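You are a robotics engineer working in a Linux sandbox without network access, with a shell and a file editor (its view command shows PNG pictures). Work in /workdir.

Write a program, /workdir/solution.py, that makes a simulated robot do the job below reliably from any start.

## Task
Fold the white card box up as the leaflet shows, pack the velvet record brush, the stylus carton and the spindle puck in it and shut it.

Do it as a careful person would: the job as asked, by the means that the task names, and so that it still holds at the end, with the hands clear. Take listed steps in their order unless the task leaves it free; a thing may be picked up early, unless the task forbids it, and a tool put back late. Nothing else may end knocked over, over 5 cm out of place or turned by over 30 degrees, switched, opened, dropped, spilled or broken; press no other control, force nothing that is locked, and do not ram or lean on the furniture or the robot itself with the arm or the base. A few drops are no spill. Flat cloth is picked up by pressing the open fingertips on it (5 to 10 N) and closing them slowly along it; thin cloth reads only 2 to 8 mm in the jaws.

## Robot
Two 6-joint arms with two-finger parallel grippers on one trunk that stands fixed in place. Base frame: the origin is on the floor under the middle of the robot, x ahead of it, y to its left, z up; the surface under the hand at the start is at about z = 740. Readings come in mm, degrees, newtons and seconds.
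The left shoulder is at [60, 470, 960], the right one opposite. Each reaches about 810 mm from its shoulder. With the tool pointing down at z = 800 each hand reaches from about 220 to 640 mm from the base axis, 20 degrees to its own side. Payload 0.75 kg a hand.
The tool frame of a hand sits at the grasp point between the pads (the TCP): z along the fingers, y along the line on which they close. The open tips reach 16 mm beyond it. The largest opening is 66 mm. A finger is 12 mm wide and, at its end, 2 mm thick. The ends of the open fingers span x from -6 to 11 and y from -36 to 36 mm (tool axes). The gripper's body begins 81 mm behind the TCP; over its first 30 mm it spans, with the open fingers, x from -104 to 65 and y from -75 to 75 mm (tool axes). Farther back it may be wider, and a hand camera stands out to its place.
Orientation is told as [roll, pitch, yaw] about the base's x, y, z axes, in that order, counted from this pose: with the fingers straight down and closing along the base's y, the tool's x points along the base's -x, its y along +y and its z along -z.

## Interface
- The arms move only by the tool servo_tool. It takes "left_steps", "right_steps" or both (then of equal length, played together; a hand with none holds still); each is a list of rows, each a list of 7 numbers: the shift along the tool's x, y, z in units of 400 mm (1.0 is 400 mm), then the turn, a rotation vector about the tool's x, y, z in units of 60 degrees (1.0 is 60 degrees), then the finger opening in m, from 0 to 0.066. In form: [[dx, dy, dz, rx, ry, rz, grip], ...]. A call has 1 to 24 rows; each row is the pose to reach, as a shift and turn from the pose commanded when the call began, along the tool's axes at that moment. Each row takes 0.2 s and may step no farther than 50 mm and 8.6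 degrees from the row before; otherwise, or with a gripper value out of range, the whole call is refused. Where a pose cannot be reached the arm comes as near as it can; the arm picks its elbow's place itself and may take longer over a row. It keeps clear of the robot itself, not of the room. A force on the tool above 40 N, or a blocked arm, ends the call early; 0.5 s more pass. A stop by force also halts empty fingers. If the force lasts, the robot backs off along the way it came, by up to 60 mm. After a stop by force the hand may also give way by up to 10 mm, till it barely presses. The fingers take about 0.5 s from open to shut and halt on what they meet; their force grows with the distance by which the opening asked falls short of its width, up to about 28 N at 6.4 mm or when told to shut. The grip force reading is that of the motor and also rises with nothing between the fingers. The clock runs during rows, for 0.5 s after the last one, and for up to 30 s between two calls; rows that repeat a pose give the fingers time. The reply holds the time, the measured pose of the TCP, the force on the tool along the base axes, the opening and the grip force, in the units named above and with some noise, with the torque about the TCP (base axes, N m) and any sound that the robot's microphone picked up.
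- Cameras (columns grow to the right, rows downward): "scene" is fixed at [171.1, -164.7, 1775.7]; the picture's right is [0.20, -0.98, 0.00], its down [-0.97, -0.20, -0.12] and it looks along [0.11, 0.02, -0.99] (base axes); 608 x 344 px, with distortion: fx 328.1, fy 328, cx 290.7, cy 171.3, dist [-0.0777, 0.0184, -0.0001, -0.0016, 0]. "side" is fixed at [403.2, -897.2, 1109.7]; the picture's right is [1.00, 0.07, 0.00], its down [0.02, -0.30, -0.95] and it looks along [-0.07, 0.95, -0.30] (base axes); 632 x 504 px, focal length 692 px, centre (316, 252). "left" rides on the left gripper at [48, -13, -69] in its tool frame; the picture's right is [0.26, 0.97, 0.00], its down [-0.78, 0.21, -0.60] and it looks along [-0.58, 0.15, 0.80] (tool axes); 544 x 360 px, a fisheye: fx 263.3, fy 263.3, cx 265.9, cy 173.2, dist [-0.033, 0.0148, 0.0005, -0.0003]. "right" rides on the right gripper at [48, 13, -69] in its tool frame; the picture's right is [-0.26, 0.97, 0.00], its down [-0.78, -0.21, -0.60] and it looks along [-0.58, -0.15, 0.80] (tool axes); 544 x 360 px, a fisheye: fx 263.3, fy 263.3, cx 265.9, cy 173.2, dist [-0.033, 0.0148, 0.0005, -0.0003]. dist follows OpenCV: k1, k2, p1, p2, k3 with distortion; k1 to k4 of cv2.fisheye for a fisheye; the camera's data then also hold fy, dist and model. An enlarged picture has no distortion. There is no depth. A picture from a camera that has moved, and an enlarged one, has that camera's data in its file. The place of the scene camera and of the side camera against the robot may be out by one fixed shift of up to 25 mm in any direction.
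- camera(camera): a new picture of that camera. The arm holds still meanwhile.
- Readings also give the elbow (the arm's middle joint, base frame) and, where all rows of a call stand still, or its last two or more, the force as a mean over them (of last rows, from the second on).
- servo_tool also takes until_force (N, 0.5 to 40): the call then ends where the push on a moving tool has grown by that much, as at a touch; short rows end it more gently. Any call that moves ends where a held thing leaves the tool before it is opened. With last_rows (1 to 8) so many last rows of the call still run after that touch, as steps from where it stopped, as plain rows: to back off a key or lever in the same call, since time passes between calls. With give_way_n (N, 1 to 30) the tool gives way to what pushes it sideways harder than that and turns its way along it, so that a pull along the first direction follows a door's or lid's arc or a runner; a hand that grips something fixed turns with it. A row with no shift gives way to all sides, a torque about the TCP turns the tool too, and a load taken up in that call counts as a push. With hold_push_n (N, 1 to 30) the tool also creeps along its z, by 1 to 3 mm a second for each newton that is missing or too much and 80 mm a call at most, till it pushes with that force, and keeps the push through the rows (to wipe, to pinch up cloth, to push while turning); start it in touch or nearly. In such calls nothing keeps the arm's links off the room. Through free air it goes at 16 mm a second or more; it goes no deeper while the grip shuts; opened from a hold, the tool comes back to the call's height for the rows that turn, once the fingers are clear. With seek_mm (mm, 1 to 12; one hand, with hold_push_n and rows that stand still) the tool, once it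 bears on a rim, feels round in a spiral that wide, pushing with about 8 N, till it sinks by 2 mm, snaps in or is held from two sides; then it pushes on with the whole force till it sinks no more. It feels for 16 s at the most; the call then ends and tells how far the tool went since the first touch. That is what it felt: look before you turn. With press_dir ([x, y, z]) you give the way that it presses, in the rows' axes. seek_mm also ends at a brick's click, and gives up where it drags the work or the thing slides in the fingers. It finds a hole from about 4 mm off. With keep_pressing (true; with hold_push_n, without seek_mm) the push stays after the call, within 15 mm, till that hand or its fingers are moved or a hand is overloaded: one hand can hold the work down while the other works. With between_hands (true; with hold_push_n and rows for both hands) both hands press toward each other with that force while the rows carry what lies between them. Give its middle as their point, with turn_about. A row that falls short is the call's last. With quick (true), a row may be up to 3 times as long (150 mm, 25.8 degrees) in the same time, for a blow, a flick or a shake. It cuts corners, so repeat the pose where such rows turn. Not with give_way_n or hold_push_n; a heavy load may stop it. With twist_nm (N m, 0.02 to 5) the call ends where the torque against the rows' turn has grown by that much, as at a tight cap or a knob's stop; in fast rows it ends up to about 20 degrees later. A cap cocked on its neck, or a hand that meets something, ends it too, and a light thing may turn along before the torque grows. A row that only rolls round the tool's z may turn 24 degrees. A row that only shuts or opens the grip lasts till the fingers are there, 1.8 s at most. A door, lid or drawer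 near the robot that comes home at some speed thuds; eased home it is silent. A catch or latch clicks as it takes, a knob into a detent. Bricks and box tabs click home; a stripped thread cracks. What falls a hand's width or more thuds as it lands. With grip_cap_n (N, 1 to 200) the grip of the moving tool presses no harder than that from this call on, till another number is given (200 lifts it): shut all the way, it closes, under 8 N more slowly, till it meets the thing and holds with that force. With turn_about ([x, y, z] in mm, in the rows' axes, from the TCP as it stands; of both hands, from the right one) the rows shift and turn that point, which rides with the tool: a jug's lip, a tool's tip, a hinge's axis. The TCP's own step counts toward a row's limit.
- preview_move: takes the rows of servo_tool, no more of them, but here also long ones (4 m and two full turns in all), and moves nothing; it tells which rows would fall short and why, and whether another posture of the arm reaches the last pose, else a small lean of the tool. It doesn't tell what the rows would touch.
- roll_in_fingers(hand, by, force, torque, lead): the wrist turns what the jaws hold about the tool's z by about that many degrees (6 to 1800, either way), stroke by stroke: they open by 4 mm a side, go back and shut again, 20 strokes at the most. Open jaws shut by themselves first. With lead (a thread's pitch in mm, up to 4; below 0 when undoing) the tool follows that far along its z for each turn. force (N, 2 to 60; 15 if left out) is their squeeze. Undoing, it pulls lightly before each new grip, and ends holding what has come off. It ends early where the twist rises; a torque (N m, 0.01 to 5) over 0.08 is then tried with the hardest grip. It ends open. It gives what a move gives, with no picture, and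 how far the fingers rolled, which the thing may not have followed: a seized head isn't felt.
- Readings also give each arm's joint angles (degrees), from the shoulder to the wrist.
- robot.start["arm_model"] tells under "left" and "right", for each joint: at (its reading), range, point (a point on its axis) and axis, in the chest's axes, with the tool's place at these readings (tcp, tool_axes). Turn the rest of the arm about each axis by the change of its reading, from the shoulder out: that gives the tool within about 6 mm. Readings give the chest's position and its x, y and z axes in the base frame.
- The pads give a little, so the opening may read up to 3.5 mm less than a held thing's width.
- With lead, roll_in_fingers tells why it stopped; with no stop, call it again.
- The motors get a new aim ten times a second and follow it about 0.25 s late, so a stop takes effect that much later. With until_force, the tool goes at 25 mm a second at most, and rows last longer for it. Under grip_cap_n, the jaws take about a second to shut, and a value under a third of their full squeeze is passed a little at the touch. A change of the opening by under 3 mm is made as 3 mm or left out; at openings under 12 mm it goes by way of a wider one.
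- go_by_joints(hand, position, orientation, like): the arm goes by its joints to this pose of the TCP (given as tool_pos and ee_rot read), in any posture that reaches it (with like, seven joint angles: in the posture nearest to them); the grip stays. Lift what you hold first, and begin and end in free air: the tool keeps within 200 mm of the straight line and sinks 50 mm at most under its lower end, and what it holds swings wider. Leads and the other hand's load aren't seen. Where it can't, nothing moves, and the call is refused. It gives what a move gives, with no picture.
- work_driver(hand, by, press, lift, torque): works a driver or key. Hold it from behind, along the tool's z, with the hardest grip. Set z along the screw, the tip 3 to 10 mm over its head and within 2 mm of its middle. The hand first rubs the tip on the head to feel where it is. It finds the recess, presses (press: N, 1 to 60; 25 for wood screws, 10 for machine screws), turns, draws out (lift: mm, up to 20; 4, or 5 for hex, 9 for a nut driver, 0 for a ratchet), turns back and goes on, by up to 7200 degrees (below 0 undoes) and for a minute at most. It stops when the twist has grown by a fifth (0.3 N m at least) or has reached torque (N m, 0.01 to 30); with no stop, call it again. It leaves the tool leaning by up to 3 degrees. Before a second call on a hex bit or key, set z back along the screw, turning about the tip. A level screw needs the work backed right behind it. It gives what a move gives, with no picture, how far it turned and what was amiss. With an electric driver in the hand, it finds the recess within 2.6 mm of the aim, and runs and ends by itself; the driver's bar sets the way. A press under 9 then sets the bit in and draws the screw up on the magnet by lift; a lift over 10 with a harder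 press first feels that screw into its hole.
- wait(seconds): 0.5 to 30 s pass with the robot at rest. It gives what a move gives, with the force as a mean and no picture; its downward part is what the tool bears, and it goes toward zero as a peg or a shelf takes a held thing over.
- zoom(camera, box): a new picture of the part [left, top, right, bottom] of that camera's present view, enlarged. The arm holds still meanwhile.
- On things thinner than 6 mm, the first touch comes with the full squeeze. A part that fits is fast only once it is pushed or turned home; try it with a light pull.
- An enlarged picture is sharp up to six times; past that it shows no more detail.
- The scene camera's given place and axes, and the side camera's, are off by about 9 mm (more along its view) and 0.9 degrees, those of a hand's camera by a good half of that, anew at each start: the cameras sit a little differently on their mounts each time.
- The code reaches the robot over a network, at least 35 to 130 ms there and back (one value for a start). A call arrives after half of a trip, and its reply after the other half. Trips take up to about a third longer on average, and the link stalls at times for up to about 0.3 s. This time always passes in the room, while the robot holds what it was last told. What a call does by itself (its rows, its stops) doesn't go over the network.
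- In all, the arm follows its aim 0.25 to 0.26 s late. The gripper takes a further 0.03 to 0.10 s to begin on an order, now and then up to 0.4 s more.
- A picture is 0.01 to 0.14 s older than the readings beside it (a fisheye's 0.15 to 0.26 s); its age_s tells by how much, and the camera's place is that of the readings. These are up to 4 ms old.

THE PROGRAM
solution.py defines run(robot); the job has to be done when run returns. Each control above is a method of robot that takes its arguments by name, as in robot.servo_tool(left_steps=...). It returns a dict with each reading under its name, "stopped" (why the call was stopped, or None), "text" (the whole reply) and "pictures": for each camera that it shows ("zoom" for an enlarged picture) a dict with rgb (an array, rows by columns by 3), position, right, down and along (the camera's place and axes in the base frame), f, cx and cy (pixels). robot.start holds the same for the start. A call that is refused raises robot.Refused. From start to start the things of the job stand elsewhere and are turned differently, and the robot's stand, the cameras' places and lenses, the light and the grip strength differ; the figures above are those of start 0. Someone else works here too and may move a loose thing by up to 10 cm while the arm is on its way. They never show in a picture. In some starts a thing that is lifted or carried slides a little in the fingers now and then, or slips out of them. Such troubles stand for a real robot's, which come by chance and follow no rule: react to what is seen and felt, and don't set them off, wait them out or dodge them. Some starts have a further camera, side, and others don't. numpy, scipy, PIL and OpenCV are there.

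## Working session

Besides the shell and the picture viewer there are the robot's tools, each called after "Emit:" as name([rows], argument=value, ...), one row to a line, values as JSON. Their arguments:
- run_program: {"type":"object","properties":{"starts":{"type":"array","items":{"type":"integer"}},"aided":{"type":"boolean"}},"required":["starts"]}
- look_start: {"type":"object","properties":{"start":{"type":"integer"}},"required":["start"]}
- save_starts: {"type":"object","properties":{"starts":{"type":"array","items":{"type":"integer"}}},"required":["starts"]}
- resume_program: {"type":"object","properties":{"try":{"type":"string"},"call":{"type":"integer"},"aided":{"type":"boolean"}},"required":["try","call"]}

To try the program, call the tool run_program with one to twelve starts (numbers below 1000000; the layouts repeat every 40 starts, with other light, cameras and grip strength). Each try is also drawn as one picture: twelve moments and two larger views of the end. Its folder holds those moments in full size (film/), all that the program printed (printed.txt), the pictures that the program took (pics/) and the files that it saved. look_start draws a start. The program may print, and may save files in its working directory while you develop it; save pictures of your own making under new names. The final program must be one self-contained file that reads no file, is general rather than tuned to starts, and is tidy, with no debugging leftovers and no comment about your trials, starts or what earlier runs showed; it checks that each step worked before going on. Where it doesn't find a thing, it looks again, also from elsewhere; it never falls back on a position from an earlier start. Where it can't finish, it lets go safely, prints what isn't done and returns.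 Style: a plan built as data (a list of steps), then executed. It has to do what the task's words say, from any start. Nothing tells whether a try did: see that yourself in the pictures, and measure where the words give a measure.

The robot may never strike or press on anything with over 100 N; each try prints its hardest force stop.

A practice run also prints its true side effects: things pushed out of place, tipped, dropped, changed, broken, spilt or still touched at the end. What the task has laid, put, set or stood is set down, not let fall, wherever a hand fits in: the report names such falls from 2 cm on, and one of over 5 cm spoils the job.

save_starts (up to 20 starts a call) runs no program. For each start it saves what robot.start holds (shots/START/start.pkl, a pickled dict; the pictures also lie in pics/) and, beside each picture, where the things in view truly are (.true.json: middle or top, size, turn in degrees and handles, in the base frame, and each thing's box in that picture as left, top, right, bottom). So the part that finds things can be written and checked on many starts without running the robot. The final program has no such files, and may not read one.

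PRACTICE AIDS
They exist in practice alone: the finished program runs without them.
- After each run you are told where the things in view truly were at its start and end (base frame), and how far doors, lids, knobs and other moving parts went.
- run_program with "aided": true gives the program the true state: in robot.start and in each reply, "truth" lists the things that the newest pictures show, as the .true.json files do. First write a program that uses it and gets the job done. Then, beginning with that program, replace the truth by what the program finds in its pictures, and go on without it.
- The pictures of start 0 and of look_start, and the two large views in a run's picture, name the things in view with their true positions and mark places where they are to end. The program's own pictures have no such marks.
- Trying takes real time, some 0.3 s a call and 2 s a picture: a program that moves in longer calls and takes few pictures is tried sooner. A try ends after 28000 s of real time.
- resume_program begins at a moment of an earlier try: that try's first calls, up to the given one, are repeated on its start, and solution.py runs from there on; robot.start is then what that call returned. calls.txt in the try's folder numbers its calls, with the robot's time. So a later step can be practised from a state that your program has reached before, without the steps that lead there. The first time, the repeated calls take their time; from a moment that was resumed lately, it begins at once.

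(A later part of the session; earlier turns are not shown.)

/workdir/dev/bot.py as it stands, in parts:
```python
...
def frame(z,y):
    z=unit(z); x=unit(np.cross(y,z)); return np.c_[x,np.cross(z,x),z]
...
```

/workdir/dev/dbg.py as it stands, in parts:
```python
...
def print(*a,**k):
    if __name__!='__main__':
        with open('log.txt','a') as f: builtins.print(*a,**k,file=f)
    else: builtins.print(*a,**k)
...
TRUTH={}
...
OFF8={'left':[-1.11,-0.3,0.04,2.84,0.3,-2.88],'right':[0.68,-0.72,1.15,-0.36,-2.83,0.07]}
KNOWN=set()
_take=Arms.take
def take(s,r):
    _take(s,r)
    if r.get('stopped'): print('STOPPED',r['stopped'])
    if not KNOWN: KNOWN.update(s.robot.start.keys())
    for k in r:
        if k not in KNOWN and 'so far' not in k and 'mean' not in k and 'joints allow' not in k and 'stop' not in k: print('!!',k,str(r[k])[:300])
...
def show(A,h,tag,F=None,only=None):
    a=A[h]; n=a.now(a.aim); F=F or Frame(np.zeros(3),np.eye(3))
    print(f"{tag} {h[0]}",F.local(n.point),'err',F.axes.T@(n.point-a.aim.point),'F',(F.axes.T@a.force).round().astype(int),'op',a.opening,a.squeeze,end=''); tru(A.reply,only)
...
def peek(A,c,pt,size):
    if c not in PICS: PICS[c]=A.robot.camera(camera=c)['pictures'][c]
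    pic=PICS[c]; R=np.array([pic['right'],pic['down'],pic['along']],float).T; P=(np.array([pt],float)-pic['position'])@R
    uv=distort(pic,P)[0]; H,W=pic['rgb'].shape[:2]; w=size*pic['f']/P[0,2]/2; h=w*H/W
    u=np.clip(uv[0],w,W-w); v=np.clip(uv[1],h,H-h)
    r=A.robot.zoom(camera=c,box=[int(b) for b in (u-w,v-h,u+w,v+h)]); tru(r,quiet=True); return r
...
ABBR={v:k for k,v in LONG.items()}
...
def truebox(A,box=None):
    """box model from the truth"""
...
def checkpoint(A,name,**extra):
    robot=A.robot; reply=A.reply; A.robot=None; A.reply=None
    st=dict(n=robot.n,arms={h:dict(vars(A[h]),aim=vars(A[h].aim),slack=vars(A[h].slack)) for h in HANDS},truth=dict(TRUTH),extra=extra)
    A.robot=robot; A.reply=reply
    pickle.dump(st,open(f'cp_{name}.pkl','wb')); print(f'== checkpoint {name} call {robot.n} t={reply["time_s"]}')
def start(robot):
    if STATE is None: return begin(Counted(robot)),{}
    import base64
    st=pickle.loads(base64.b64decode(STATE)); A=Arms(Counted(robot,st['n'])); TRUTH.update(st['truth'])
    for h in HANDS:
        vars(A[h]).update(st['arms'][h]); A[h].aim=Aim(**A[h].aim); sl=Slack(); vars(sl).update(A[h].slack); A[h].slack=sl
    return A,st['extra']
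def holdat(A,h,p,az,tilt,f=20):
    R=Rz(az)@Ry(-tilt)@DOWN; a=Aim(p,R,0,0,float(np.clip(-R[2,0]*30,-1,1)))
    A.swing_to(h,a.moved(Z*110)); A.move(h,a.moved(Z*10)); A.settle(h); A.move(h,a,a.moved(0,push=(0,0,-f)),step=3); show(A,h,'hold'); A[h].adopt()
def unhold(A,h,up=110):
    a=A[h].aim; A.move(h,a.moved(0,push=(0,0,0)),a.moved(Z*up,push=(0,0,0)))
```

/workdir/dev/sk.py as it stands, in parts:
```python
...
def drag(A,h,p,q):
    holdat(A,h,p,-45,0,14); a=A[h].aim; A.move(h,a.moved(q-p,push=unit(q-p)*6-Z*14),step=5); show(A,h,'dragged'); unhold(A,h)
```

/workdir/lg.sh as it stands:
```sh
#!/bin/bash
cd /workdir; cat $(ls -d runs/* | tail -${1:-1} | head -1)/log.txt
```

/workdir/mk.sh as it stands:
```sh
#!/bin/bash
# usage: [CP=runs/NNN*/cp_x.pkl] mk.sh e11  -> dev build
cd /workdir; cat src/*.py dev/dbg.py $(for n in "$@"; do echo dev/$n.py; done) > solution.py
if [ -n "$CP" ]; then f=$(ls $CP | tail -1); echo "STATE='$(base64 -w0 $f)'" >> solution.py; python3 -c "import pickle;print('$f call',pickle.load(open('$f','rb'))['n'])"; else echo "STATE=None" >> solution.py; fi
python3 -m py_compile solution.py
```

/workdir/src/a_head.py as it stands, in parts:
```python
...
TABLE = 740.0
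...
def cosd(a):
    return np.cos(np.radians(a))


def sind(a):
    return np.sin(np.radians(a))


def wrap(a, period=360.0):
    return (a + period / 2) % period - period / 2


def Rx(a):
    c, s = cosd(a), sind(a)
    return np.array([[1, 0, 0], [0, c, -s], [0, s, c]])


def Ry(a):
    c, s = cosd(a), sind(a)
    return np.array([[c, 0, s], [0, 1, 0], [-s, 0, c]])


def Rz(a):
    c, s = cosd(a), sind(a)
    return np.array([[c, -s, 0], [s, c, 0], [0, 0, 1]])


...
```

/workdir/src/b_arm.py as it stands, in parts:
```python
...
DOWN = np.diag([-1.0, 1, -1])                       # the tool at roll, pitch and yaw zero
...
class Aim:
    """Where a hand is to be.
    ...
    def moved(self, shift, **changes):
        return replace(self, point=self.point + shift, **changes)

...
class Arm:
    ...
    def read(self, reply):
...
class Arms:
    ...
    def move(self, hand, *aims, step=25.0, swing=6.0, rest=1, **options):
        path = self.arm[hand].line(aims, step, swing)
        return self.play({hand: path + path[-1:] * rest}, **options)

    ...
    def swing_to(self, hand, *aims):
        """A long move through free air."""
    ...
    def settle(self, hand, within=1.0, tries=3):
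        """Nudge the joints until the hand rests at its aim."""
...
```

```bash
cd /workdir && ./lg.sh | grep -v "^let go" | cut -c1-150
```

```text
hold l [339.4  91.2 742.9] err [-1.   1.2 -0.1] F [ 0  0 17] op 0.0 19.5 | box=(343, 60, 741, 5, 0)
dragged l [406.   92.1 742.8] err [ 1.6  1.  -0.1] F [-13   6  12] op 0.0 18.9 | box=(410, 61, 741, 8, 0)
press l [ -6.8 -46.4   1. ] err [ 1.3 -1.4 -0.5] F [-1  1 22] op 66.0 0.0 | box=(411, 61, 741, 8, 0)
closed l [ -5.2 -46.4   1.1] err [ 1.6 -0.   0.1] F [ 7 -6 21] op 57.4 9.4 | box=(409, 61, 741, 8, 0) LS=0.1
rolled 34 w 58 l [ -3.6 -45.7   2.3] err [3.2 0.7 0.7] F [ 8 -8 23] op 54.5 7.6 | LS=33.6
  box [411.   60.7] 8.1
press l [-10.4 -45.    1. ] err [-0.5  0.  -0.5] F [-3  8 23] op 65.7 0.3 | box=(411, 61, 741, 8, 0)
closed l [-10.1 -45.3   1.2] err [ 0.2 -0.3  0.2] F [ 3 -5 17] op 60.4 7.4 | LS=11.6
rolled 64 w 57 l [ -7.  -44.8   3.8] err [3.3 0.1 1.9] F [ 8 -9 21] op 52.8 5.0 | LS=62.6
  box [413.7  60.8] 7.5
press l [-15.5 -44.9   1. ] err [-0.5  0.1 -0.5] F [-3  9 23] op 66.0 0.0 | box=(414, 61, 741, 8, 0)
closed l [-14.9 -45.5   1. ] err [ 0.7 -0.5 -0. ] F [ 4 -4 19] op 58.4 7.8 | box=(413, 61, 741, 8, 0) LS=28.8
rolled 88 w 48 l [-13.4 -45.    3.6] err [ 2.1 -0.   1.7] F [ 6 -5 20] op 44.9 4.6 | LS=87.4
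  box [415.4  61.4] 7.4
press l [-21.7 -45.3   1.3] err [ 0.2 -0.3 -0.2] F [-3  8 24] op 65.7 0.0 | box=(415, 61, 741, 7, 0)
closed l [-21.  -45.8   1.4] err [ 0.7 -0.5  0. ] F [ 3 -6 18] op 54.8 2.7 | box=(415, 62, 741, 7, 0) LS=45.0
rolled 117 w 30 l [-20.5 -45.1   3.4] err [1.2 0.2 1.3] F [ 7 -6 19] op 24.1 0.0 | LS=120.1
shut w 14 l [-17.3 -46.4   3.9] err [ 4.4 -1.1  1.7] F [ 1  1 18] op 10.6 2.5 | LS=136.3 LBE=-3.6 LFE=-3.6
dwell l [-17.4 -46.4   3.8] err [ 4.3 -1.   1.6] F [ 1  1 19] op 10.6 2.5 | LS=136.3
  box [419.8  62.2] 7.7
rest l [-33.  -45.1  96.1] err [-0.  -0.1  1.1] F [ 0  0 -6] op 65.7 0.0 | LS=76.9
== checkpoint ls call 88 t=164.9
press l [-14.5  -0.7   1.9] err [ 1.7 -0.7  0.4] F [-2 -1 24] op 65.0 0.1 | 
closed l [-13.2  -0.8   1.7] err [ 1.2 -0.1 -0.1] F [ 9 -2 28] op 58.7 9.4 | box=(419, 62, 742, 8, 0) LW=1.3
rolled 41 w 56 l [-11.4   0.2   2.8] err [3.1 0.8 0.3] F [ 9 -4 24] op 53.5 8.2 | LW=41.7
  box [419.9  61.5] 7.6
press l [-20.7   0.4   1.7] err [-2.1  0.4  0.2] F [-4  6 21] op 66.0 0.4 | 
closed l [-19.7   0.1   1.6] err [ 1.  -0.3 -0.1] F [ 2 -3 15] op 62.4 6.7 | box=(419, 62, 742, 8, 0) LW=17.3
rolled 82 w 50 l [-14.8   0.7   4.1] err [6.  0.3 1.6] F [ 8 -4 19] op 45.5 5.3 | LW=79.9
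  box [422.6  61.5] 6.9
press l [-27.5   0.3   1. ] err [-0.9  0.3 -0.5] F [-2  3 21] op 65.7 0.7 | 
closed l [-27.    0.1   1.2] err [ 0.5 -0.2  0.2] F [ 2  0 17] op 58.7 4.1 | box=(422, 62, 742, 7, 0) LW=42.3
rolled 135 w 18 l [-27.   1.   3.] err [0.5 0.7 1.2] F [ 6 -3 16] op 12.2 2.2 | LW=153.5
shut w 6 l [-26.3   0.9   2.8] err [1.2 0.6 1. ] F [10 -6 21] op 9.2 14.6 | LW=159.8
dwell l [-26.4   0.9   2.8] err [1.1 0.6 1. ] F [ 9 -4 20] op 9.2 14.8 | LW=159.9
  box [421.8  62. ] 6.8
rest l [-33.9  -0.8  95.1] err [-0.9 -0.8  0.1] F [ 0 -1 -8] op 66.0 0.1 | LW=91.9
== checkpoint lw call 114 t=216.7
 | LW=91.9
91.9 76.7 77.0
```

```bash
cd /workdir
python3 -c "
import cv2
a=cv2.imread('pics/grip.png'); print(a.shape)"
```

```text
(504, 1896, 3)
```

View /workdir/pics/grip.png

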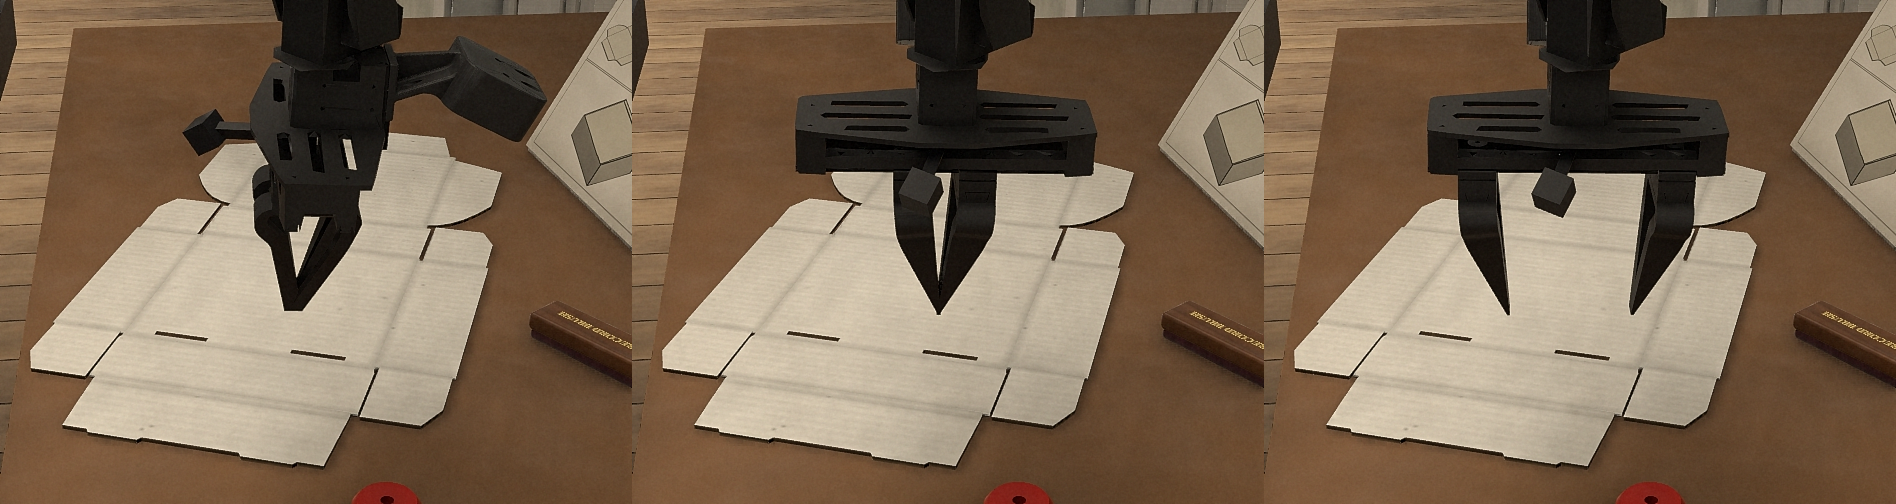

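```bash
cd /workdir && cat >> dev/sk.py <<'EOF'
def shift_item(A,h,name,to):
    t=TRUTH[name]; c=np.array([*t['centre'][:2],TABLE+4]); yaw=wrap(t['yaw'],180) if 'puck' not in name else 0
    a=Aim(c,Rz(yaw)@DOWN,60); A.swing_to(h,a.moved(Z*90)); A.move(h,a.moved(Z*25)); A.settle(h); A.move(h,a,step=8)
    A.move(h,a.moved(0,grip=0),grip_cap_n=7,rest=6); show(A,h,'grip'); b=replace(a,point=np.array([*to,TABLE+4]),grip=0)
    A.move(h,a.moved(Z*12,grip=0),b.moved(Z*12),b,step=15); A.move(h,b.moved(0,grip=60),b.moved(0,grip=60),b.moved(Z*90,grip=60),grip_cap_n=200)
def ear(A,h,box,sx,sy,goal=152,lean=20,roll=0,z=27):
    name=('right' if sx>0 else 'left')+(' back' if sy>0 else ' front')+' ear'; N=[ABBR[name],'RS' if sx>0 else 'LS']; B=box.frame
    R=B.axes@Ry(-sx*roll)@Rx(-sy*lean)@Rz(90*sy)@DOWN
    G=lambda x,y,z,w: Aim(B(sx*x,sy*y,z),R,w,sx*sy,1)
    A.swing_to(h,G(121,116,90,6)); A.move(h,G(121,116,z,6),step=15); A.settle(h,1.5); show(A,h,'beside',B,N)
    A.move(h,G(100,116,z,24),G(78,114,z,46),step=8); show(A,h,'a',B,N)
    A.move(h,G(62,104,z,62),G(52,90,z,66),step=8); show(A,h,'b',B,N)
    A.move(h,G(47,72,z,66),G(50,55,z,62),step=8); show(A,h,'c',B,N)
    w=1.5+40*np.tan(np.radians(180-goal))+1.7
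    A.move(h,G(52,48,z,48),G(56,42,z,36),G(88.5-w,38,z,w),step=4,rest=6,grip_cap_n=10); show(A,h,f'squeezed {w:.0f}',B,N)
    A.move(h,G(52,48,z,52),G(47,65,z,66),G(47,98,z,66),G(47,100,90,66),step=10); show(A,h,'done',B,N)
EOF
cat > dev/e14.py <<'EOF'
def run(robot):
    A,_=start(robot); box=truebox(A)
    shift_item(A,'right','spindle puck',(330,-300))
    drag(A,'left',box.frame(0,30,3),box.frame(0,30,3)+[395-box.frame.origin[0],35-box.frame.origin[1],0]); truebox(A,box); checkpoint(A,'placed')
    holdat(A,'left',box.frame(0,55,3),-80,22,16); truebox(A,box)
    ear(A,'right',box,1,-1); A.robot.camera(camera='right')
    ear(A,'right',box,-1,-1); A.robot.camera(camera='right')
    unhold(A,'left'); A.swing_to('left',Aim(box.frame(0,200,150),DOWN,66)); truebox(A,box); checkpoint(A,'fe')
    holdat(A,'right',box.frame(0,-115,3),80,22,16); truebox(A,box)
    ear(A,'left',box,1,1); A.robot.camera(camera='left')
    ear(A,'left',box,-1,1); A.robot.camera(camera='left')
    unhold(A,'right'); truebox(A,box); checkpoint(A,'be'); peek(A,'side',box.frame(0,0,20),400)
EOF
CP='runs/029*/cp_ls.pkl' ./mk.sh sk e14
```

```text
runs/029_start8/cp_ls.pkl call 88
```

Emit:
resume_program(try="029_start8", call=88, aided=true)

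```text
start 8: the program ran to its end; ended at 320 s after 73 calls; force stops 3, the hardest at 49 N; side effects: none; picture: runs/030_start8/film.png
truly, at the start (base frame, mm): white card box middle [343.0, 69.0, 741.0], turned 3.0 degrees; velvet record brush middle [423.0, -366.0, 750.0], turned -64.0 degrees; white card box inside top [342.0, 71.0, 743.0], turned 3.0 degrees; stylus carton middle [437.0, -241.0, 749.0], turned 93.0 degrees; spindle puck middle [465.0, -150.0, 748.0], turned 19.0 degrees; white card box back wall middle [336.0, 177.0, 741.0], turned to -0.0 degrees (shut 90.0, open 0.0); white card box left side middle [230.0, 62.0, 741.0], turned to -0.0 degrees (shut 90.0, open 0.0); white card box right side middle [456.0, 76.0, 741.0], turned to -0.0 degrees (shut 90.0, open 0.0); white card box front wall middle [349.0, -39.0, 741.0], turned to -0.0 degrees (shut 90.0, open 0.0); white card box left back ear middle [223.0, 170.0, 741.0], turned to 0.0 degrees (shut 90.0, open 0.0); white card box right back ear middle [449.0, 183.0, 741.0], turned to 0.0 degrees (shut 90.0, open 0.0); white card box wall top middle [351.0, -69.0, 741.0], turned to -0.0 degrees (shut 90.0, open 0.0); white card box left front ear middle [236.0, -45.0, 741.0], turned to -0.0 degrees (shut 90.0, open 0.0); white card box right front ear middle [462.0, -32.0, 741.0], turned to -0.0 degrees (shut 90.0, open 0.0); white card box inner wall middle [352.0, -98.0, 741.0], turned to -0.0 degrees (shut 90.0, open 0.0); white card box lid middle [330.0, 280.0, 741.0], turned to 0.0 degrees (shut 90.0, open 0.0)
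truly, at the end (base frame, mm): white card box middle [408.0, -20.0, 742.0], turned 14.0 degrees; velvet record brush middle [423.0, -366.0, 750.0], turned -64.0 degrees; white card box inside top [407.0, -18.0, 743.0], turned 14.0 degrees; stylus carton middle [433.0, -262.0, 749.0], turned 119.0 degrees; spindle puck middle [330.0, -300.0, 748.0], turned 19.0 degrees; white card box left back ear middle [288.0, 61.0, 766.0], turned to -1.2 degrees (shut 90.0, open 0.0); white card box back wall middle [381.0, 85.0, 742.0], turned to 0.0 degrees (shut 90.0, open 0.0); white card box lid middle [356.0, 185.0, 741.0], turned to 0.0 degrees (shut 90.0, open 0.0); white card box right back ear middle [464.0, 105.0, 769.0], turned to 13.1 degrees (shut 90.0, open 0.0); white card box left lid wing middle [255.0, 163.0, 742.0], turned to 1.3 degrees (shut 90.0, open 0.0); white card box right side middle [496.0, 3.0, 768.0], turned to 78.9 degrees (shut 90.0, open 0.0); white card box left side middle [315.0, -43.0, 767.0], turned to 70.0 degrees (shut 90.0, open 0.0); white card box right front ear middle [521.0, -102.0, 768.0], turned to 3.7 degrees (shut 90.0, open 0.0); white card box left front ear middle [362.0, -115.0, 776.0], turned to 84.3 degrees (shut 90.0, open 0.0); white card box front wall middle [434.0, -125.0, 742.0], turned to -0.0 degrees (shut 90.0, open 0.0); white card box right lid wing middle [454.0, 213.0, 742.0], turned to 1.1 degrees (shut 90.0, open 0.0)
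truly, parts that move: white card box back wall turns from 90 (shut) to 0 (open) degrees: -0 at the start, -4.6 to 9.4 on the way, 0 at the end; white card box left side turns from 90 (shut) to 0 (open) degrees: -0 at the start, -0 to 136.3 on the way, 70 at the end; white card box right side turns from 90 (shut) to 0 (open) degrees: -0 at the start, -0 to 129.5 on the way, 78.9 at the end; white card box front wall turns from 90 (shut) to 0 (open) degrees: -0 at the start, -14.7 to 2.7 on the way, -0 at the end; white card box left back ear turns from 90 (shut) to 0 (open) degrees: 0 at the start, -3.6 to 0.8 on the way, -1.2 at the end; white card box right back ear turns from 90 (shut) to 0 (open) degrees: 0 at the start, -2 to 27.9 on the way, 13.1 at the end; white card box wall top turns from 90 (shut) to 0 (open) degrees: -0 at the start, -0.1 to 7.3 on the way, 1.1 at the end; white card box left front ear turns from 90 (shut) to 0 (open) degrees: -0 at the start, -18.3 to 131.5 on the way, 84.3 at the end
```

```bash
cd /workdir && ./lg.sh | grep -v "^let go" | cut -c1-150
```

```text
grip r [ 463.5 -146.   742.6] err [-1.5  4.  -1.4] F [7 6 6] op 38.3 4.5 | box=(420, 58, 742, 7, 0)
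hold l [416.2  90.6 743.2] err [ 0.4 -1.4  0.2] F [-2  2 14] op 0.0 19.6 | box=(419, 58, 741, 7, 0) BW=0.0 LID=-0.1
dragged l [389.4  66.  743. ] err [-2.   2.6 -0.2] F [-1 11 14] op 0.0 18.9 | box=(392, 34, 741, 6, 0)
== checkpoint placed call 104 t=200.9
hold l [385.1  88.1 743.3] err [-0.5  0.6  0.3] F [ 1 -2 14] op 0.0 19.1 | box=(391, 33, 741, 6, 0)
beside r [ 120.7 -116.    25.7] err [-0.3 -0.  -1.3] F [3 1 3] op 6.3 0.1 | RFE=0.3 RS=77.5
a r [  80.3 -114.7   28.9] err [ 2.3 -0.7  1.9] F [16  9 -5] op 45.5 0.2 | RFE=21.1 RS=94.3
b r [  70.  -109.7   30.6] err [ 18.  -19.7   3.6] F [ -1 -14   2] op 64.0 0.0 | box=(391, 34, 744, 6, 2) RFE=25.1 BW=1.5 RS=105.7 WT=3.3 FW=-6.1 IW=1
c r [ 77.6 -86.2  32.8] err [ 27.6 -31.2   5.8] F [ -6 -23   8] op 63.0 0.1 | box=(390, 34, 744, 6, 2) RFE=24.1 BW=1.9 RS=109.7 RBE=-0.7 FW=-7.6 WT=5.
squeezed 24 r [ 69.8 -41.5  30.5] err [ 5.8 -3.5  3.5] F [-11 -11   3] op 24.8 0.0 | box=(389, 35, 741, 5, 0) RFE=0.3 BW=0.0 RS=129.5 RBE=-1.2 FW=-0.0
done r [ 47.8 -99.8  92.4] err [0.8 0.2 2.4] F [-1  0 -5] op 66.0 0.1 | box=(387, 34, 741, 4, 0) RFE=3.8 RS=78.8
beside r [-121.6 -116.4   25.7] err [-0.6 -0.4 -1.3] F [0 0 2] op 5.6 0.1 | LFE=-1.0 LS=76.7
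a r [ -80.3 -113.9   25.8] err [-2.3  0.1 -1.2] F [-9 -6  4] op 45.2 0.1 | LFE=28.7 LS=93.9
STOPPED stopped in row 7 (right hand): the force on the tool passed its limit at 40 N (the readings are from after the stop); the commanded pose is no
b r [ -86.1 -108.6   25.2] err [0. 0. 0.] F [2 2 5] op 65.0 0.2 | box=(397, 43, 745, 6, 2) LFE=30.1 BW=2.2 LS=109.2 LBE=-1.9 FW=-10.0 WT=7.3
c r [-43.4 -65.9  28.3] err [  6.6 -10.9   1.3] F [-11 -20   2] op 61.1 0.0 | box=(407, 73, 747, 1, 3) LFE=43.0 LS=105.7 FW=-13.5 WT=5.9 IW=4.3 LBE=-2
squeezed 24 r [-52.  -48.1  30.1] err [ 12.  -10.1   3.1] F [ -2 -12   2] op 24.8 0.1 | box=(401, 83, 748, -3, 4) LFE=48.2 FW=-14.7 LS=104.2 IW=4.9 LI
done r [ -48.2 -102.8   86. ] err [-1.2 -2.8 -4. ] F [  2   3 -16] op 66.0 0.7 | box=(402, 58, 769, 15, 16) LFE=-17.7 LS=113.4 RS=78.4 FW=-2.3 WT=1.1 
== checkpoint fe call 130 t=260.3
STOPPED stopped in row 2 (right hand): the force on the tool passed its limit at 44 N (the readings are from after the stop); the commanded pose is no
hold r [436.8 -53.8 743. ] err [ 3.4 -4.3  0. ] F [ 8  9 25] op 0.0 8.3 | box=(450, 7, 741, 15, 0) LFE=119.1 FW=0.0 LS=70.2 WT=0.3 IW=0.5 RS=75.0 BW=-
beside l [121.2 116.4  26.6] err [ 0.2  0.4 -0.4] F [ 1 -1  3] op 6.6 0.0 | RBE=-1.4 RW=1.1 RS=75.0
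a l [ 81.  114.8  26.3] err [ 3.   0.8 -0.7] F [ 11 -10  -5] op 45.9 0.1 | RBE=23.4 RS=92.8
b l [ 74.7 107.1  27.4] err [22.7 17.1  0.4] F [ 0 22  6] op 63.4 0.1 | box=(450, 6, 743, 15, 1) RBE=27.6 FW=1.0 BW=-4.3 RS=101.2
c l [86.6 82.4 28.7] err [36.6 27.4  1.7] F [ 1 28  8] op 64.4 0.1 | box=(450, 5, 743, 15, 1) RBE=27.9 RS=101.7 RFE=3.4
squeezed 24 l [98.8 62.3 29.4] err [34.8 24.3  2.4] F [ 0 27  8] op 24.1 0.0 | box=(454, 0, 743, 12, 1) RBE=27.4 RS=101.8 RFE=3.0
STOPPED stopped in row 3 (right hand): the force on the tool passed its limit at 49 N (the readings are from after the stop); the commanded pose is no
done l [118.3  68.3  37.6] err [0. 0. 0.] F [-9 11  2] op 58.7 0.0 | box=(442, -4, 742, 13, 0) RBE=13.1 LFE=109.0 FW=0.3 WT=1.2 RS=92.8 RFE=3.6 BW=-0.
beside l [-119.7  116.1   27.1] err [1.3 0.1 0.1] F [ 3 -5 -7] op 5.9 0.0 | box=(408, -20, 742, 14, 0) LBE=-1.2 RS=78.9 BW=0.0 LFE=84.3 LS=70.0
a l [-77.2 112.5  27.7] err [ 0.8 -1.5  0.7] F [-5  7  3] op 46.2 0.0 | LBE=-1.2 LS=70.0
b l [-51.5  88.8  28.1] err [ 0.5 -1.2  1.1] F [-5  8  3] op 64.7 0.1 | LBE=-1.2 LS=70.0
c l [-48.8  54.3  28.7] err [ 1.2 -0.7  1.7] F [-5  9  2] op 61.7 0.2 | LBE=-1.2 LS=70.0
squeezed 24 l [-62.   36.9  28.6] err [ 2.1 -1.1  1.6] F [-1  4  3] op 25.7 0.3 | LBE=-1.2 LS=70.0
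done l [-46.2  99.6  91. ] err [ 0.8 -0.4  1. ] F [ 0 -1 -6] op 66.0 0.0 | LBE=-1.2 LS=70.0
== checkpoint be call 159 t=320.2
```

```bash
cd /workdir && python3 - <<'EOF'
s=open('dev/sk.py').read()
s=s[:s.index("def ear(")]+'''def ear(A,h,box,sx,sy,goal=152,lean=20,z=14):
    name=('right' if sx>0 else 'left')+(' back' if sy>0 else ' front')+' ear'; N=[ABBR[name],'RS' if sx>0 else 'LS']; B=box.frame
    R=B.axes@Rx(-sy*lean)@Rz(90*sy)@DOWN
    G=lambda x,y,w,z=z: Aim(B(sx*x,sy*y,z),R,w,sx*sy,1)
    O=lambda x,y,w,z=z: Aim(B(sx*x,sy*y,z),R,w,-sx*sy,1)
    arc=lambda p,r=44: (89-r*sind(p)+1.5*cosd(p),78.2+r*cosd(p)+1.5*sind(p))
    A.swing_to(h,O(108,120,45,85)); A.move(h,O(108,120,45),step=15); A.settle(h,1.5); show(A,h,'beside',B,N)
    A.move(h,*[O(*arc(p),45) for p in(0,20,40)],step=8); show(A,h,'a',B,N)
    A.move(h,*[O(*arc(p),45) for p in(60,80,103)],step=8); show(A,h,'b',B,N)
    x,y=arc(103)
    A.move(h,O(x+5,y,10),G(x-5,86,10),G(x-3,88,40),G(x-1,88,66),step=8); show(A,h,'c',B,N)
    A.move(h,*[G(*arc(p),66) for p in(100,120)],step=8); show(A,h,'d',B,N)
    w=1.5+40*np.tan(np.radians(180-goal))+1.7
    A.move(h,G(53,48,48),G(57,42,36),G(88.5-w,38,w),step=4,rest=6,grip_cap_n=10); show(A,h,f'squeezed {w:.0f}',B,N)
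    A.move(h,G(53,48,52),G(47,65,66),G(47,98,66),G(47,105,66,85),step=10); show(A,h,'done',B,N)
'''
open('dev/sk.py','w').write(s)
s=open('dev/dbg.py').read()
s=s.replace("if r.get('stopped'): print('STOPPED',r['stopped'])","if r.get('stopped'):\n        print('STOPPED',r['stopped'])\n        if 'limit' in r['stopped'] and STRICT: raise SystemExit")
s=s.replace("KNOWN=set()","KNOWN=set(); STRICT=True")
open('dev/dbg.py','w').write(s)
EOF
cat > dev/e14.py <<'EOF'
def run(robot):
    A,_=start(robot); box=truebox(A)
    holdat(A,'left',box.frame(0,55,3),-80,22,16); truebox(A,box)
    ear(A,'right',box,1,-1); A.robot.camera(camera='right')
    ear(A,'right',box,-1,-1); A.robot.camera(camera='right')
    unhold(A,'left'); A.swing_to('left',Aim(box.frame(0,200,150),DOWN,66)); truebox(A,box); checkpoint(A,'fe')
    holdat(A,'right',box.frame(0,-115,3),80,22,16); truebox(A,box)
    ear(A,'left',box,1,1); A.robot.camera(camera='left')
    ear(A,'left',box,-1,1); A.robot.camera(camera='left')
    unhold(A,'right'); truebox(A,box); checkpoint(A,'be'); peek(A,'side',box.frame(0,0,20),400)
EOF
CP='runs/030*/cp_placed.pkl' ./mk.sh sk e14
```

```text
runs/030_start8/cp_placed.pkl call 104
```

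Emit:
resume_program(try="030_start8", call=104, aided=true)

```text
start 8: the program ran to its end; ended at 334 s after 67 calls; force stops 0; side effects: none; picture: runs/031_start8/film.png
truly, at the start (base frame, mm): white card box middle [343.0, 69.0, 741.0], turned 3.0 degrees; velvet record brush middle [423.0, -366.0, 750.0], turned -64.0 degrees; white card box inside top [342.0, 71.0, 743.0], turned 3.0 degrees; stylus carton middle [437.0, -241.0, 749.0], turned 93.0 degrees; spindle puck middle [465.0, -150.0, 748.0], turned 19.0 degrees; white card box back wall middle [336.0, 177.0, 741.0], turned to -0.0 degrees (shut 90.0, open 0.0); white card box left side middle [230.0, 62.0, 741.0], turned to -0.0 degrees (shut 90.0, open 0.0); white card box right side middle [456.0, 76.0, 741.0], turned to -0.0 degrees (shut 90.0, open 0.0); white card box front wall middle [349.0, -39.0, 741.0], turned to -0.0 degrees (shut 90.0, open 0.0); white card box left back ear middle [223.0, 170.0, 741.0], turned to 0.0 degrees (shut 90.0, open 0.0); white card box right back ear middle [449.0, 183.0, 741.0], turned to 0.0 degrees (shut 90.0, open 0.0); white card box wall top middle [351.0, -69.0, 741.0], turned to -0.0 degrees (shut 90.0, open 0.0); white card box left front ear middle [236.0, -45.0, 741.0], turned to -0.0 degrees (shut 90.0, open 0.0); white card box right front ear middle [462.0, -32.0, 741.0], turned to -0.0 degrees (shut 90.0, open 0.0); white card box inner wall middle [352.0, -98.0, 741.0], turned to -0.0 degrees (shut 90.0, open 0.0); white card box lid middle [330.0, 280.0, 741.0], turned to 0.0 degrees (shut 90.0, open 0.0)
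truly, at the end (base frame, mm): white card box middle [391.0, 34.0, 742.0], turned 6.0 degrees; velvet record brush middle [423.0, -366.0, 750.0], turned -64.0 degrees; white card box inside top [391.0, 36.0, 743.0], turned 6.0 degrees; stylus carton middle [433.0, -262.0, 749.0], turned 119.0 degrees; spindle puck middle [330.0, -300.0, 748.0], turned 19.0 degrees; white card box left back ear middle [310.0, 124.0, 772.0], turned to 46.6 degrees (shut 90.0, open 0.0); white card box left front ear middle [331.0, -71.0, 772.0], turned to 47.7 degrees (shut 90.0, open 0.0); white card box right front ear middle [472.0, -56.0, 772.0], turned to 47.5 degrees (shut 90.0, open 0.0); white card box back wall middle [380.0, 142.0, 742.0], turned to -0.0 degrees (shut 90.0, open 0.0); white card box front wall middle [403.0, -74.0, 742.0], turned to -0.0 degrees (shut 90.0, open 0.0); white card box wall top middle [406.0, -103.0, 742.0], turned to 0.2 degrees (shut 90.0, open 0.0); white card box left lid wing middle [267.0, 237.0, 742.0], turned to 1.3 degrees (shut 90.0, open 0.0); white card box left side middle [299.0, 25.0, 768.0], turned to 77.3 degrees (shut 90.0, open 0.0); white card box inner wall middle [409.0, -133.0, 742.0], turned to 0.0 degrees (shut 90.0, open 0.0); white card box lid middle [369.0, 244.0, 741.0], turned to 0.0 degrees (shut 90.0, open 0.0); white card box right back ear middle [451.0, 139.0, 772.0], turned to 48.3 degrees (shut 90.0, open 0.0)
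truly, parts that move: white card box back wall turns from 90 (shut) to 0 (open) degrees: -0 at the start, -0.4 to -0 on the way, -0 at the end; white card box left side turns from 90 (shut) to 0 (open) degrees: -0 at the start, -0 to 83.8 on the way, 77.3 at the end; white card box right side turns from 90 (shut) to 0 (open) degrees: -0 at the start, -0 to 89.1 on the way, 78.3 at the end; white card box front wall turns from 90 (shut) to 0 (open) degrees: -0 at the start, -0 to 0.1 on the way, -0 at the end; white card box left back ear turns from 90 (shut) to 0 (open) degrees: 0 at the start, -1 to 102 on the way, 46.6 at the end; white card box right back ear turns from 90 (shut) to 0 (open) degrees: 0 at the start, 0 to 103.3 on the way, 48.3 at the end; white card box wall top turns from 90 (shut) to 0 (open) degrees: -0 at the start, -0 to 0.2 on the way, 0.2 at the end; white card box left front ear turns from 90 (shut) to 0 (open) degrees: -0 at the start, -1 to 102.1 on the way, 47.7 at the end
```

```bash
cd /workdir && ./lg.sh | grep -v "^let go" | cut -c1-150
```

```text
hold l [385.4  88.5 743.3] err [-0.2  1.   0.3] F [ 3 -4 15] op 0.0 19.3 | box=(391, 33, 741, 6, 0)
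beside r [ 111.7 -119.2   18.1] err [3.7 0.8 4.1] F [ 1 -1 -5] op 45.2 0.0 | RFE=0.3 RS=77.5
a r [  66.2 -113.1   18.9] err [ 4.3 -0.3  4.9] F [13  5 -5] op 45.5 0.8 | RFE=35.7 RS=82.1
b r [ 47.3 -70.2  14.2] err [ 1.5 -0.4  0.2] F [-10  -8   4] op 45.2 0.1 | RFE=101.6 RS=78.3
c r [ 45.8 -88.6  15. ] err [ 1.  -0.6  1. ] F [-14  -9   2] op 66.0 0.0 | RFE=51.4 RS=66.2
d r [ 52.1 -57.3  15.7] err [1.9 0.2 1.7] F [-14 -10   3] op 66.0 0.1 | RFE=51.4 RS=66.2
squeezed 24 r [ 67.2 -38.2  15. ] err [ 3.1 -0.2  1. ] F [-1 -2  4] op 23.8 0.9 | box=(391, 34, 741, 6, 0) RFE=51.4 RS=87.4
done r [  48.9 -104.5   88.8] err [1.9 0.5 3.8] F [ 1  1 -6] op 65.7 0.1 | RFE=47.5 RS=78.3
beside r [-107.6 -119.9   13.8] err [ 0.4  0.1 -0.2] F [-5 -5  4] op 45.9 0.1 | LFE=-1.0 LS=76.8
a r [ -63.4 -112.7   14.5] err [-1.6  0.2  0.5] F [-9 -6  3] op 45.9 0.7 | LFE=36.3 LS=81.1
b r [-45.4 -71.1  14.2] err [ 0.4 -1.4  0.2] F [-8 -9  2] op 45.9 0.0 | LFE=102.1 LS=77.1
c r [-44.8 -88.1  14.9] err [-0.  -0.1  0.9] F [ 9  7 -6] op 65.7 0.0 | LFE=52.0 LS=62.7
d r [-49.9 -58.1  14.8] err [ 0.2 -0.6  0.8] F [-6 -8  3] op 65.7 0.0 | LFE=52.0 LS=62.7
squeezed 24 r [-65.3 -38.1  13.8] err [-1.3 -0.1 -0.2] F [-6 -7  2] op 23.8 0.5 | LFE=52.0 LS=83.8
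done r [ -45.4 -106.4   86.5] err [ 1.6 -1.4  1.5] F [ 1  0 -4] op 66.0 0.1 | LFE=47.7 LS=77.1
== checkpoint fe call 139 t=270.4
hold r [402.1 -81.7 743.1] err [-0.3 -1.1  0.1] F [ 2  3 16] op 0.0 5.6 | 
beside l [108.  121.1  13. ] err [-0.   1.1 -1. ] F [10 -7 -5] op 44.9 0.1 | RBE=0.4 RS=78.2
a l [ 64.3 114.   14.2] err [2.4 1.2 0.2] F [ 9 -7 -5] op 45.2 0.7 | box=(391, 34, 741, 6, 0) RBE=38.0 RS=81.3
b l [46.3 70.2 12.9] err [ 0.5  0.5 -1.1] F [-7  8  4] op 44.9 0.0 | box=(391, 34, 742, 6, 0) RBE=103.3 RS=77.6
c l [45.2 88.6 13.5] err [ 0.4  0.6 -0.5] F [-10   6   3] op 66.0 0.1 | RBE=52.4 RS=70.6
d l [50.5 57.8 13.5] err [ 0.3  0.3 -0.5] F [-8  8  3] op 66.0 0.0 | RBE=52.4 RS=70.6
squeezed 24 l [65.8 38.7 13.8] err [ 1.8  0.7 -0.2] F [-7  9  4] op 24.4 0.6 | RBE=52.3 RS=89.1
done l [ 47.7 105.8  84.8] err [ 0.7  0.8 -0.2] F [-1  0 -6] op 66.0 0.0 | RBE=48.3 RS=78.3
beside l [-109.2  120.5   13.7] err [-1.2  0.5 -0.3] F [ 2 -2  3] op 46.2 0.0 | LBE=-0.9 LS=77.1
a l [-64.9 114.   13.7] err [-3.   1.1 -0.3] F [-6  7  4] op 46.5 0.7 | LBE=33.3 LS=81.2
b l [-45.7  71.8  13.6] err [ 0.1  2.  -0.4] F [-5  8  2] op 46.2 0.0 | LBE=102.0 LS=77.3
c l [-45.2  88.2  13.6] err [-0.4  0.2 -0.4] F [ 6 -7 -6] op 66.0 0.1 | LBE=52.4 LS=64.0
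d l [-50.7  58.4  13.7] err [-0.5  0.9 -0.3] F [-4  8  3] op 66.0 0.1 | LBE=52.4 LS=64.0
squeezed 24 l [-65.3  38.9  13.5] err [-1.3  0.9 -0.5] F [-3  6  2] op 23.4 0.4 | LBE=52.3 LS=82.9
done l [-46.8 106.   84.6] err [ 0.2  1.  -0.4] F [ 1  0 -6] op 66.0 0.0 | LBE=46.6 LS=77.3
== checkpoint be call 169 t=334.0
```

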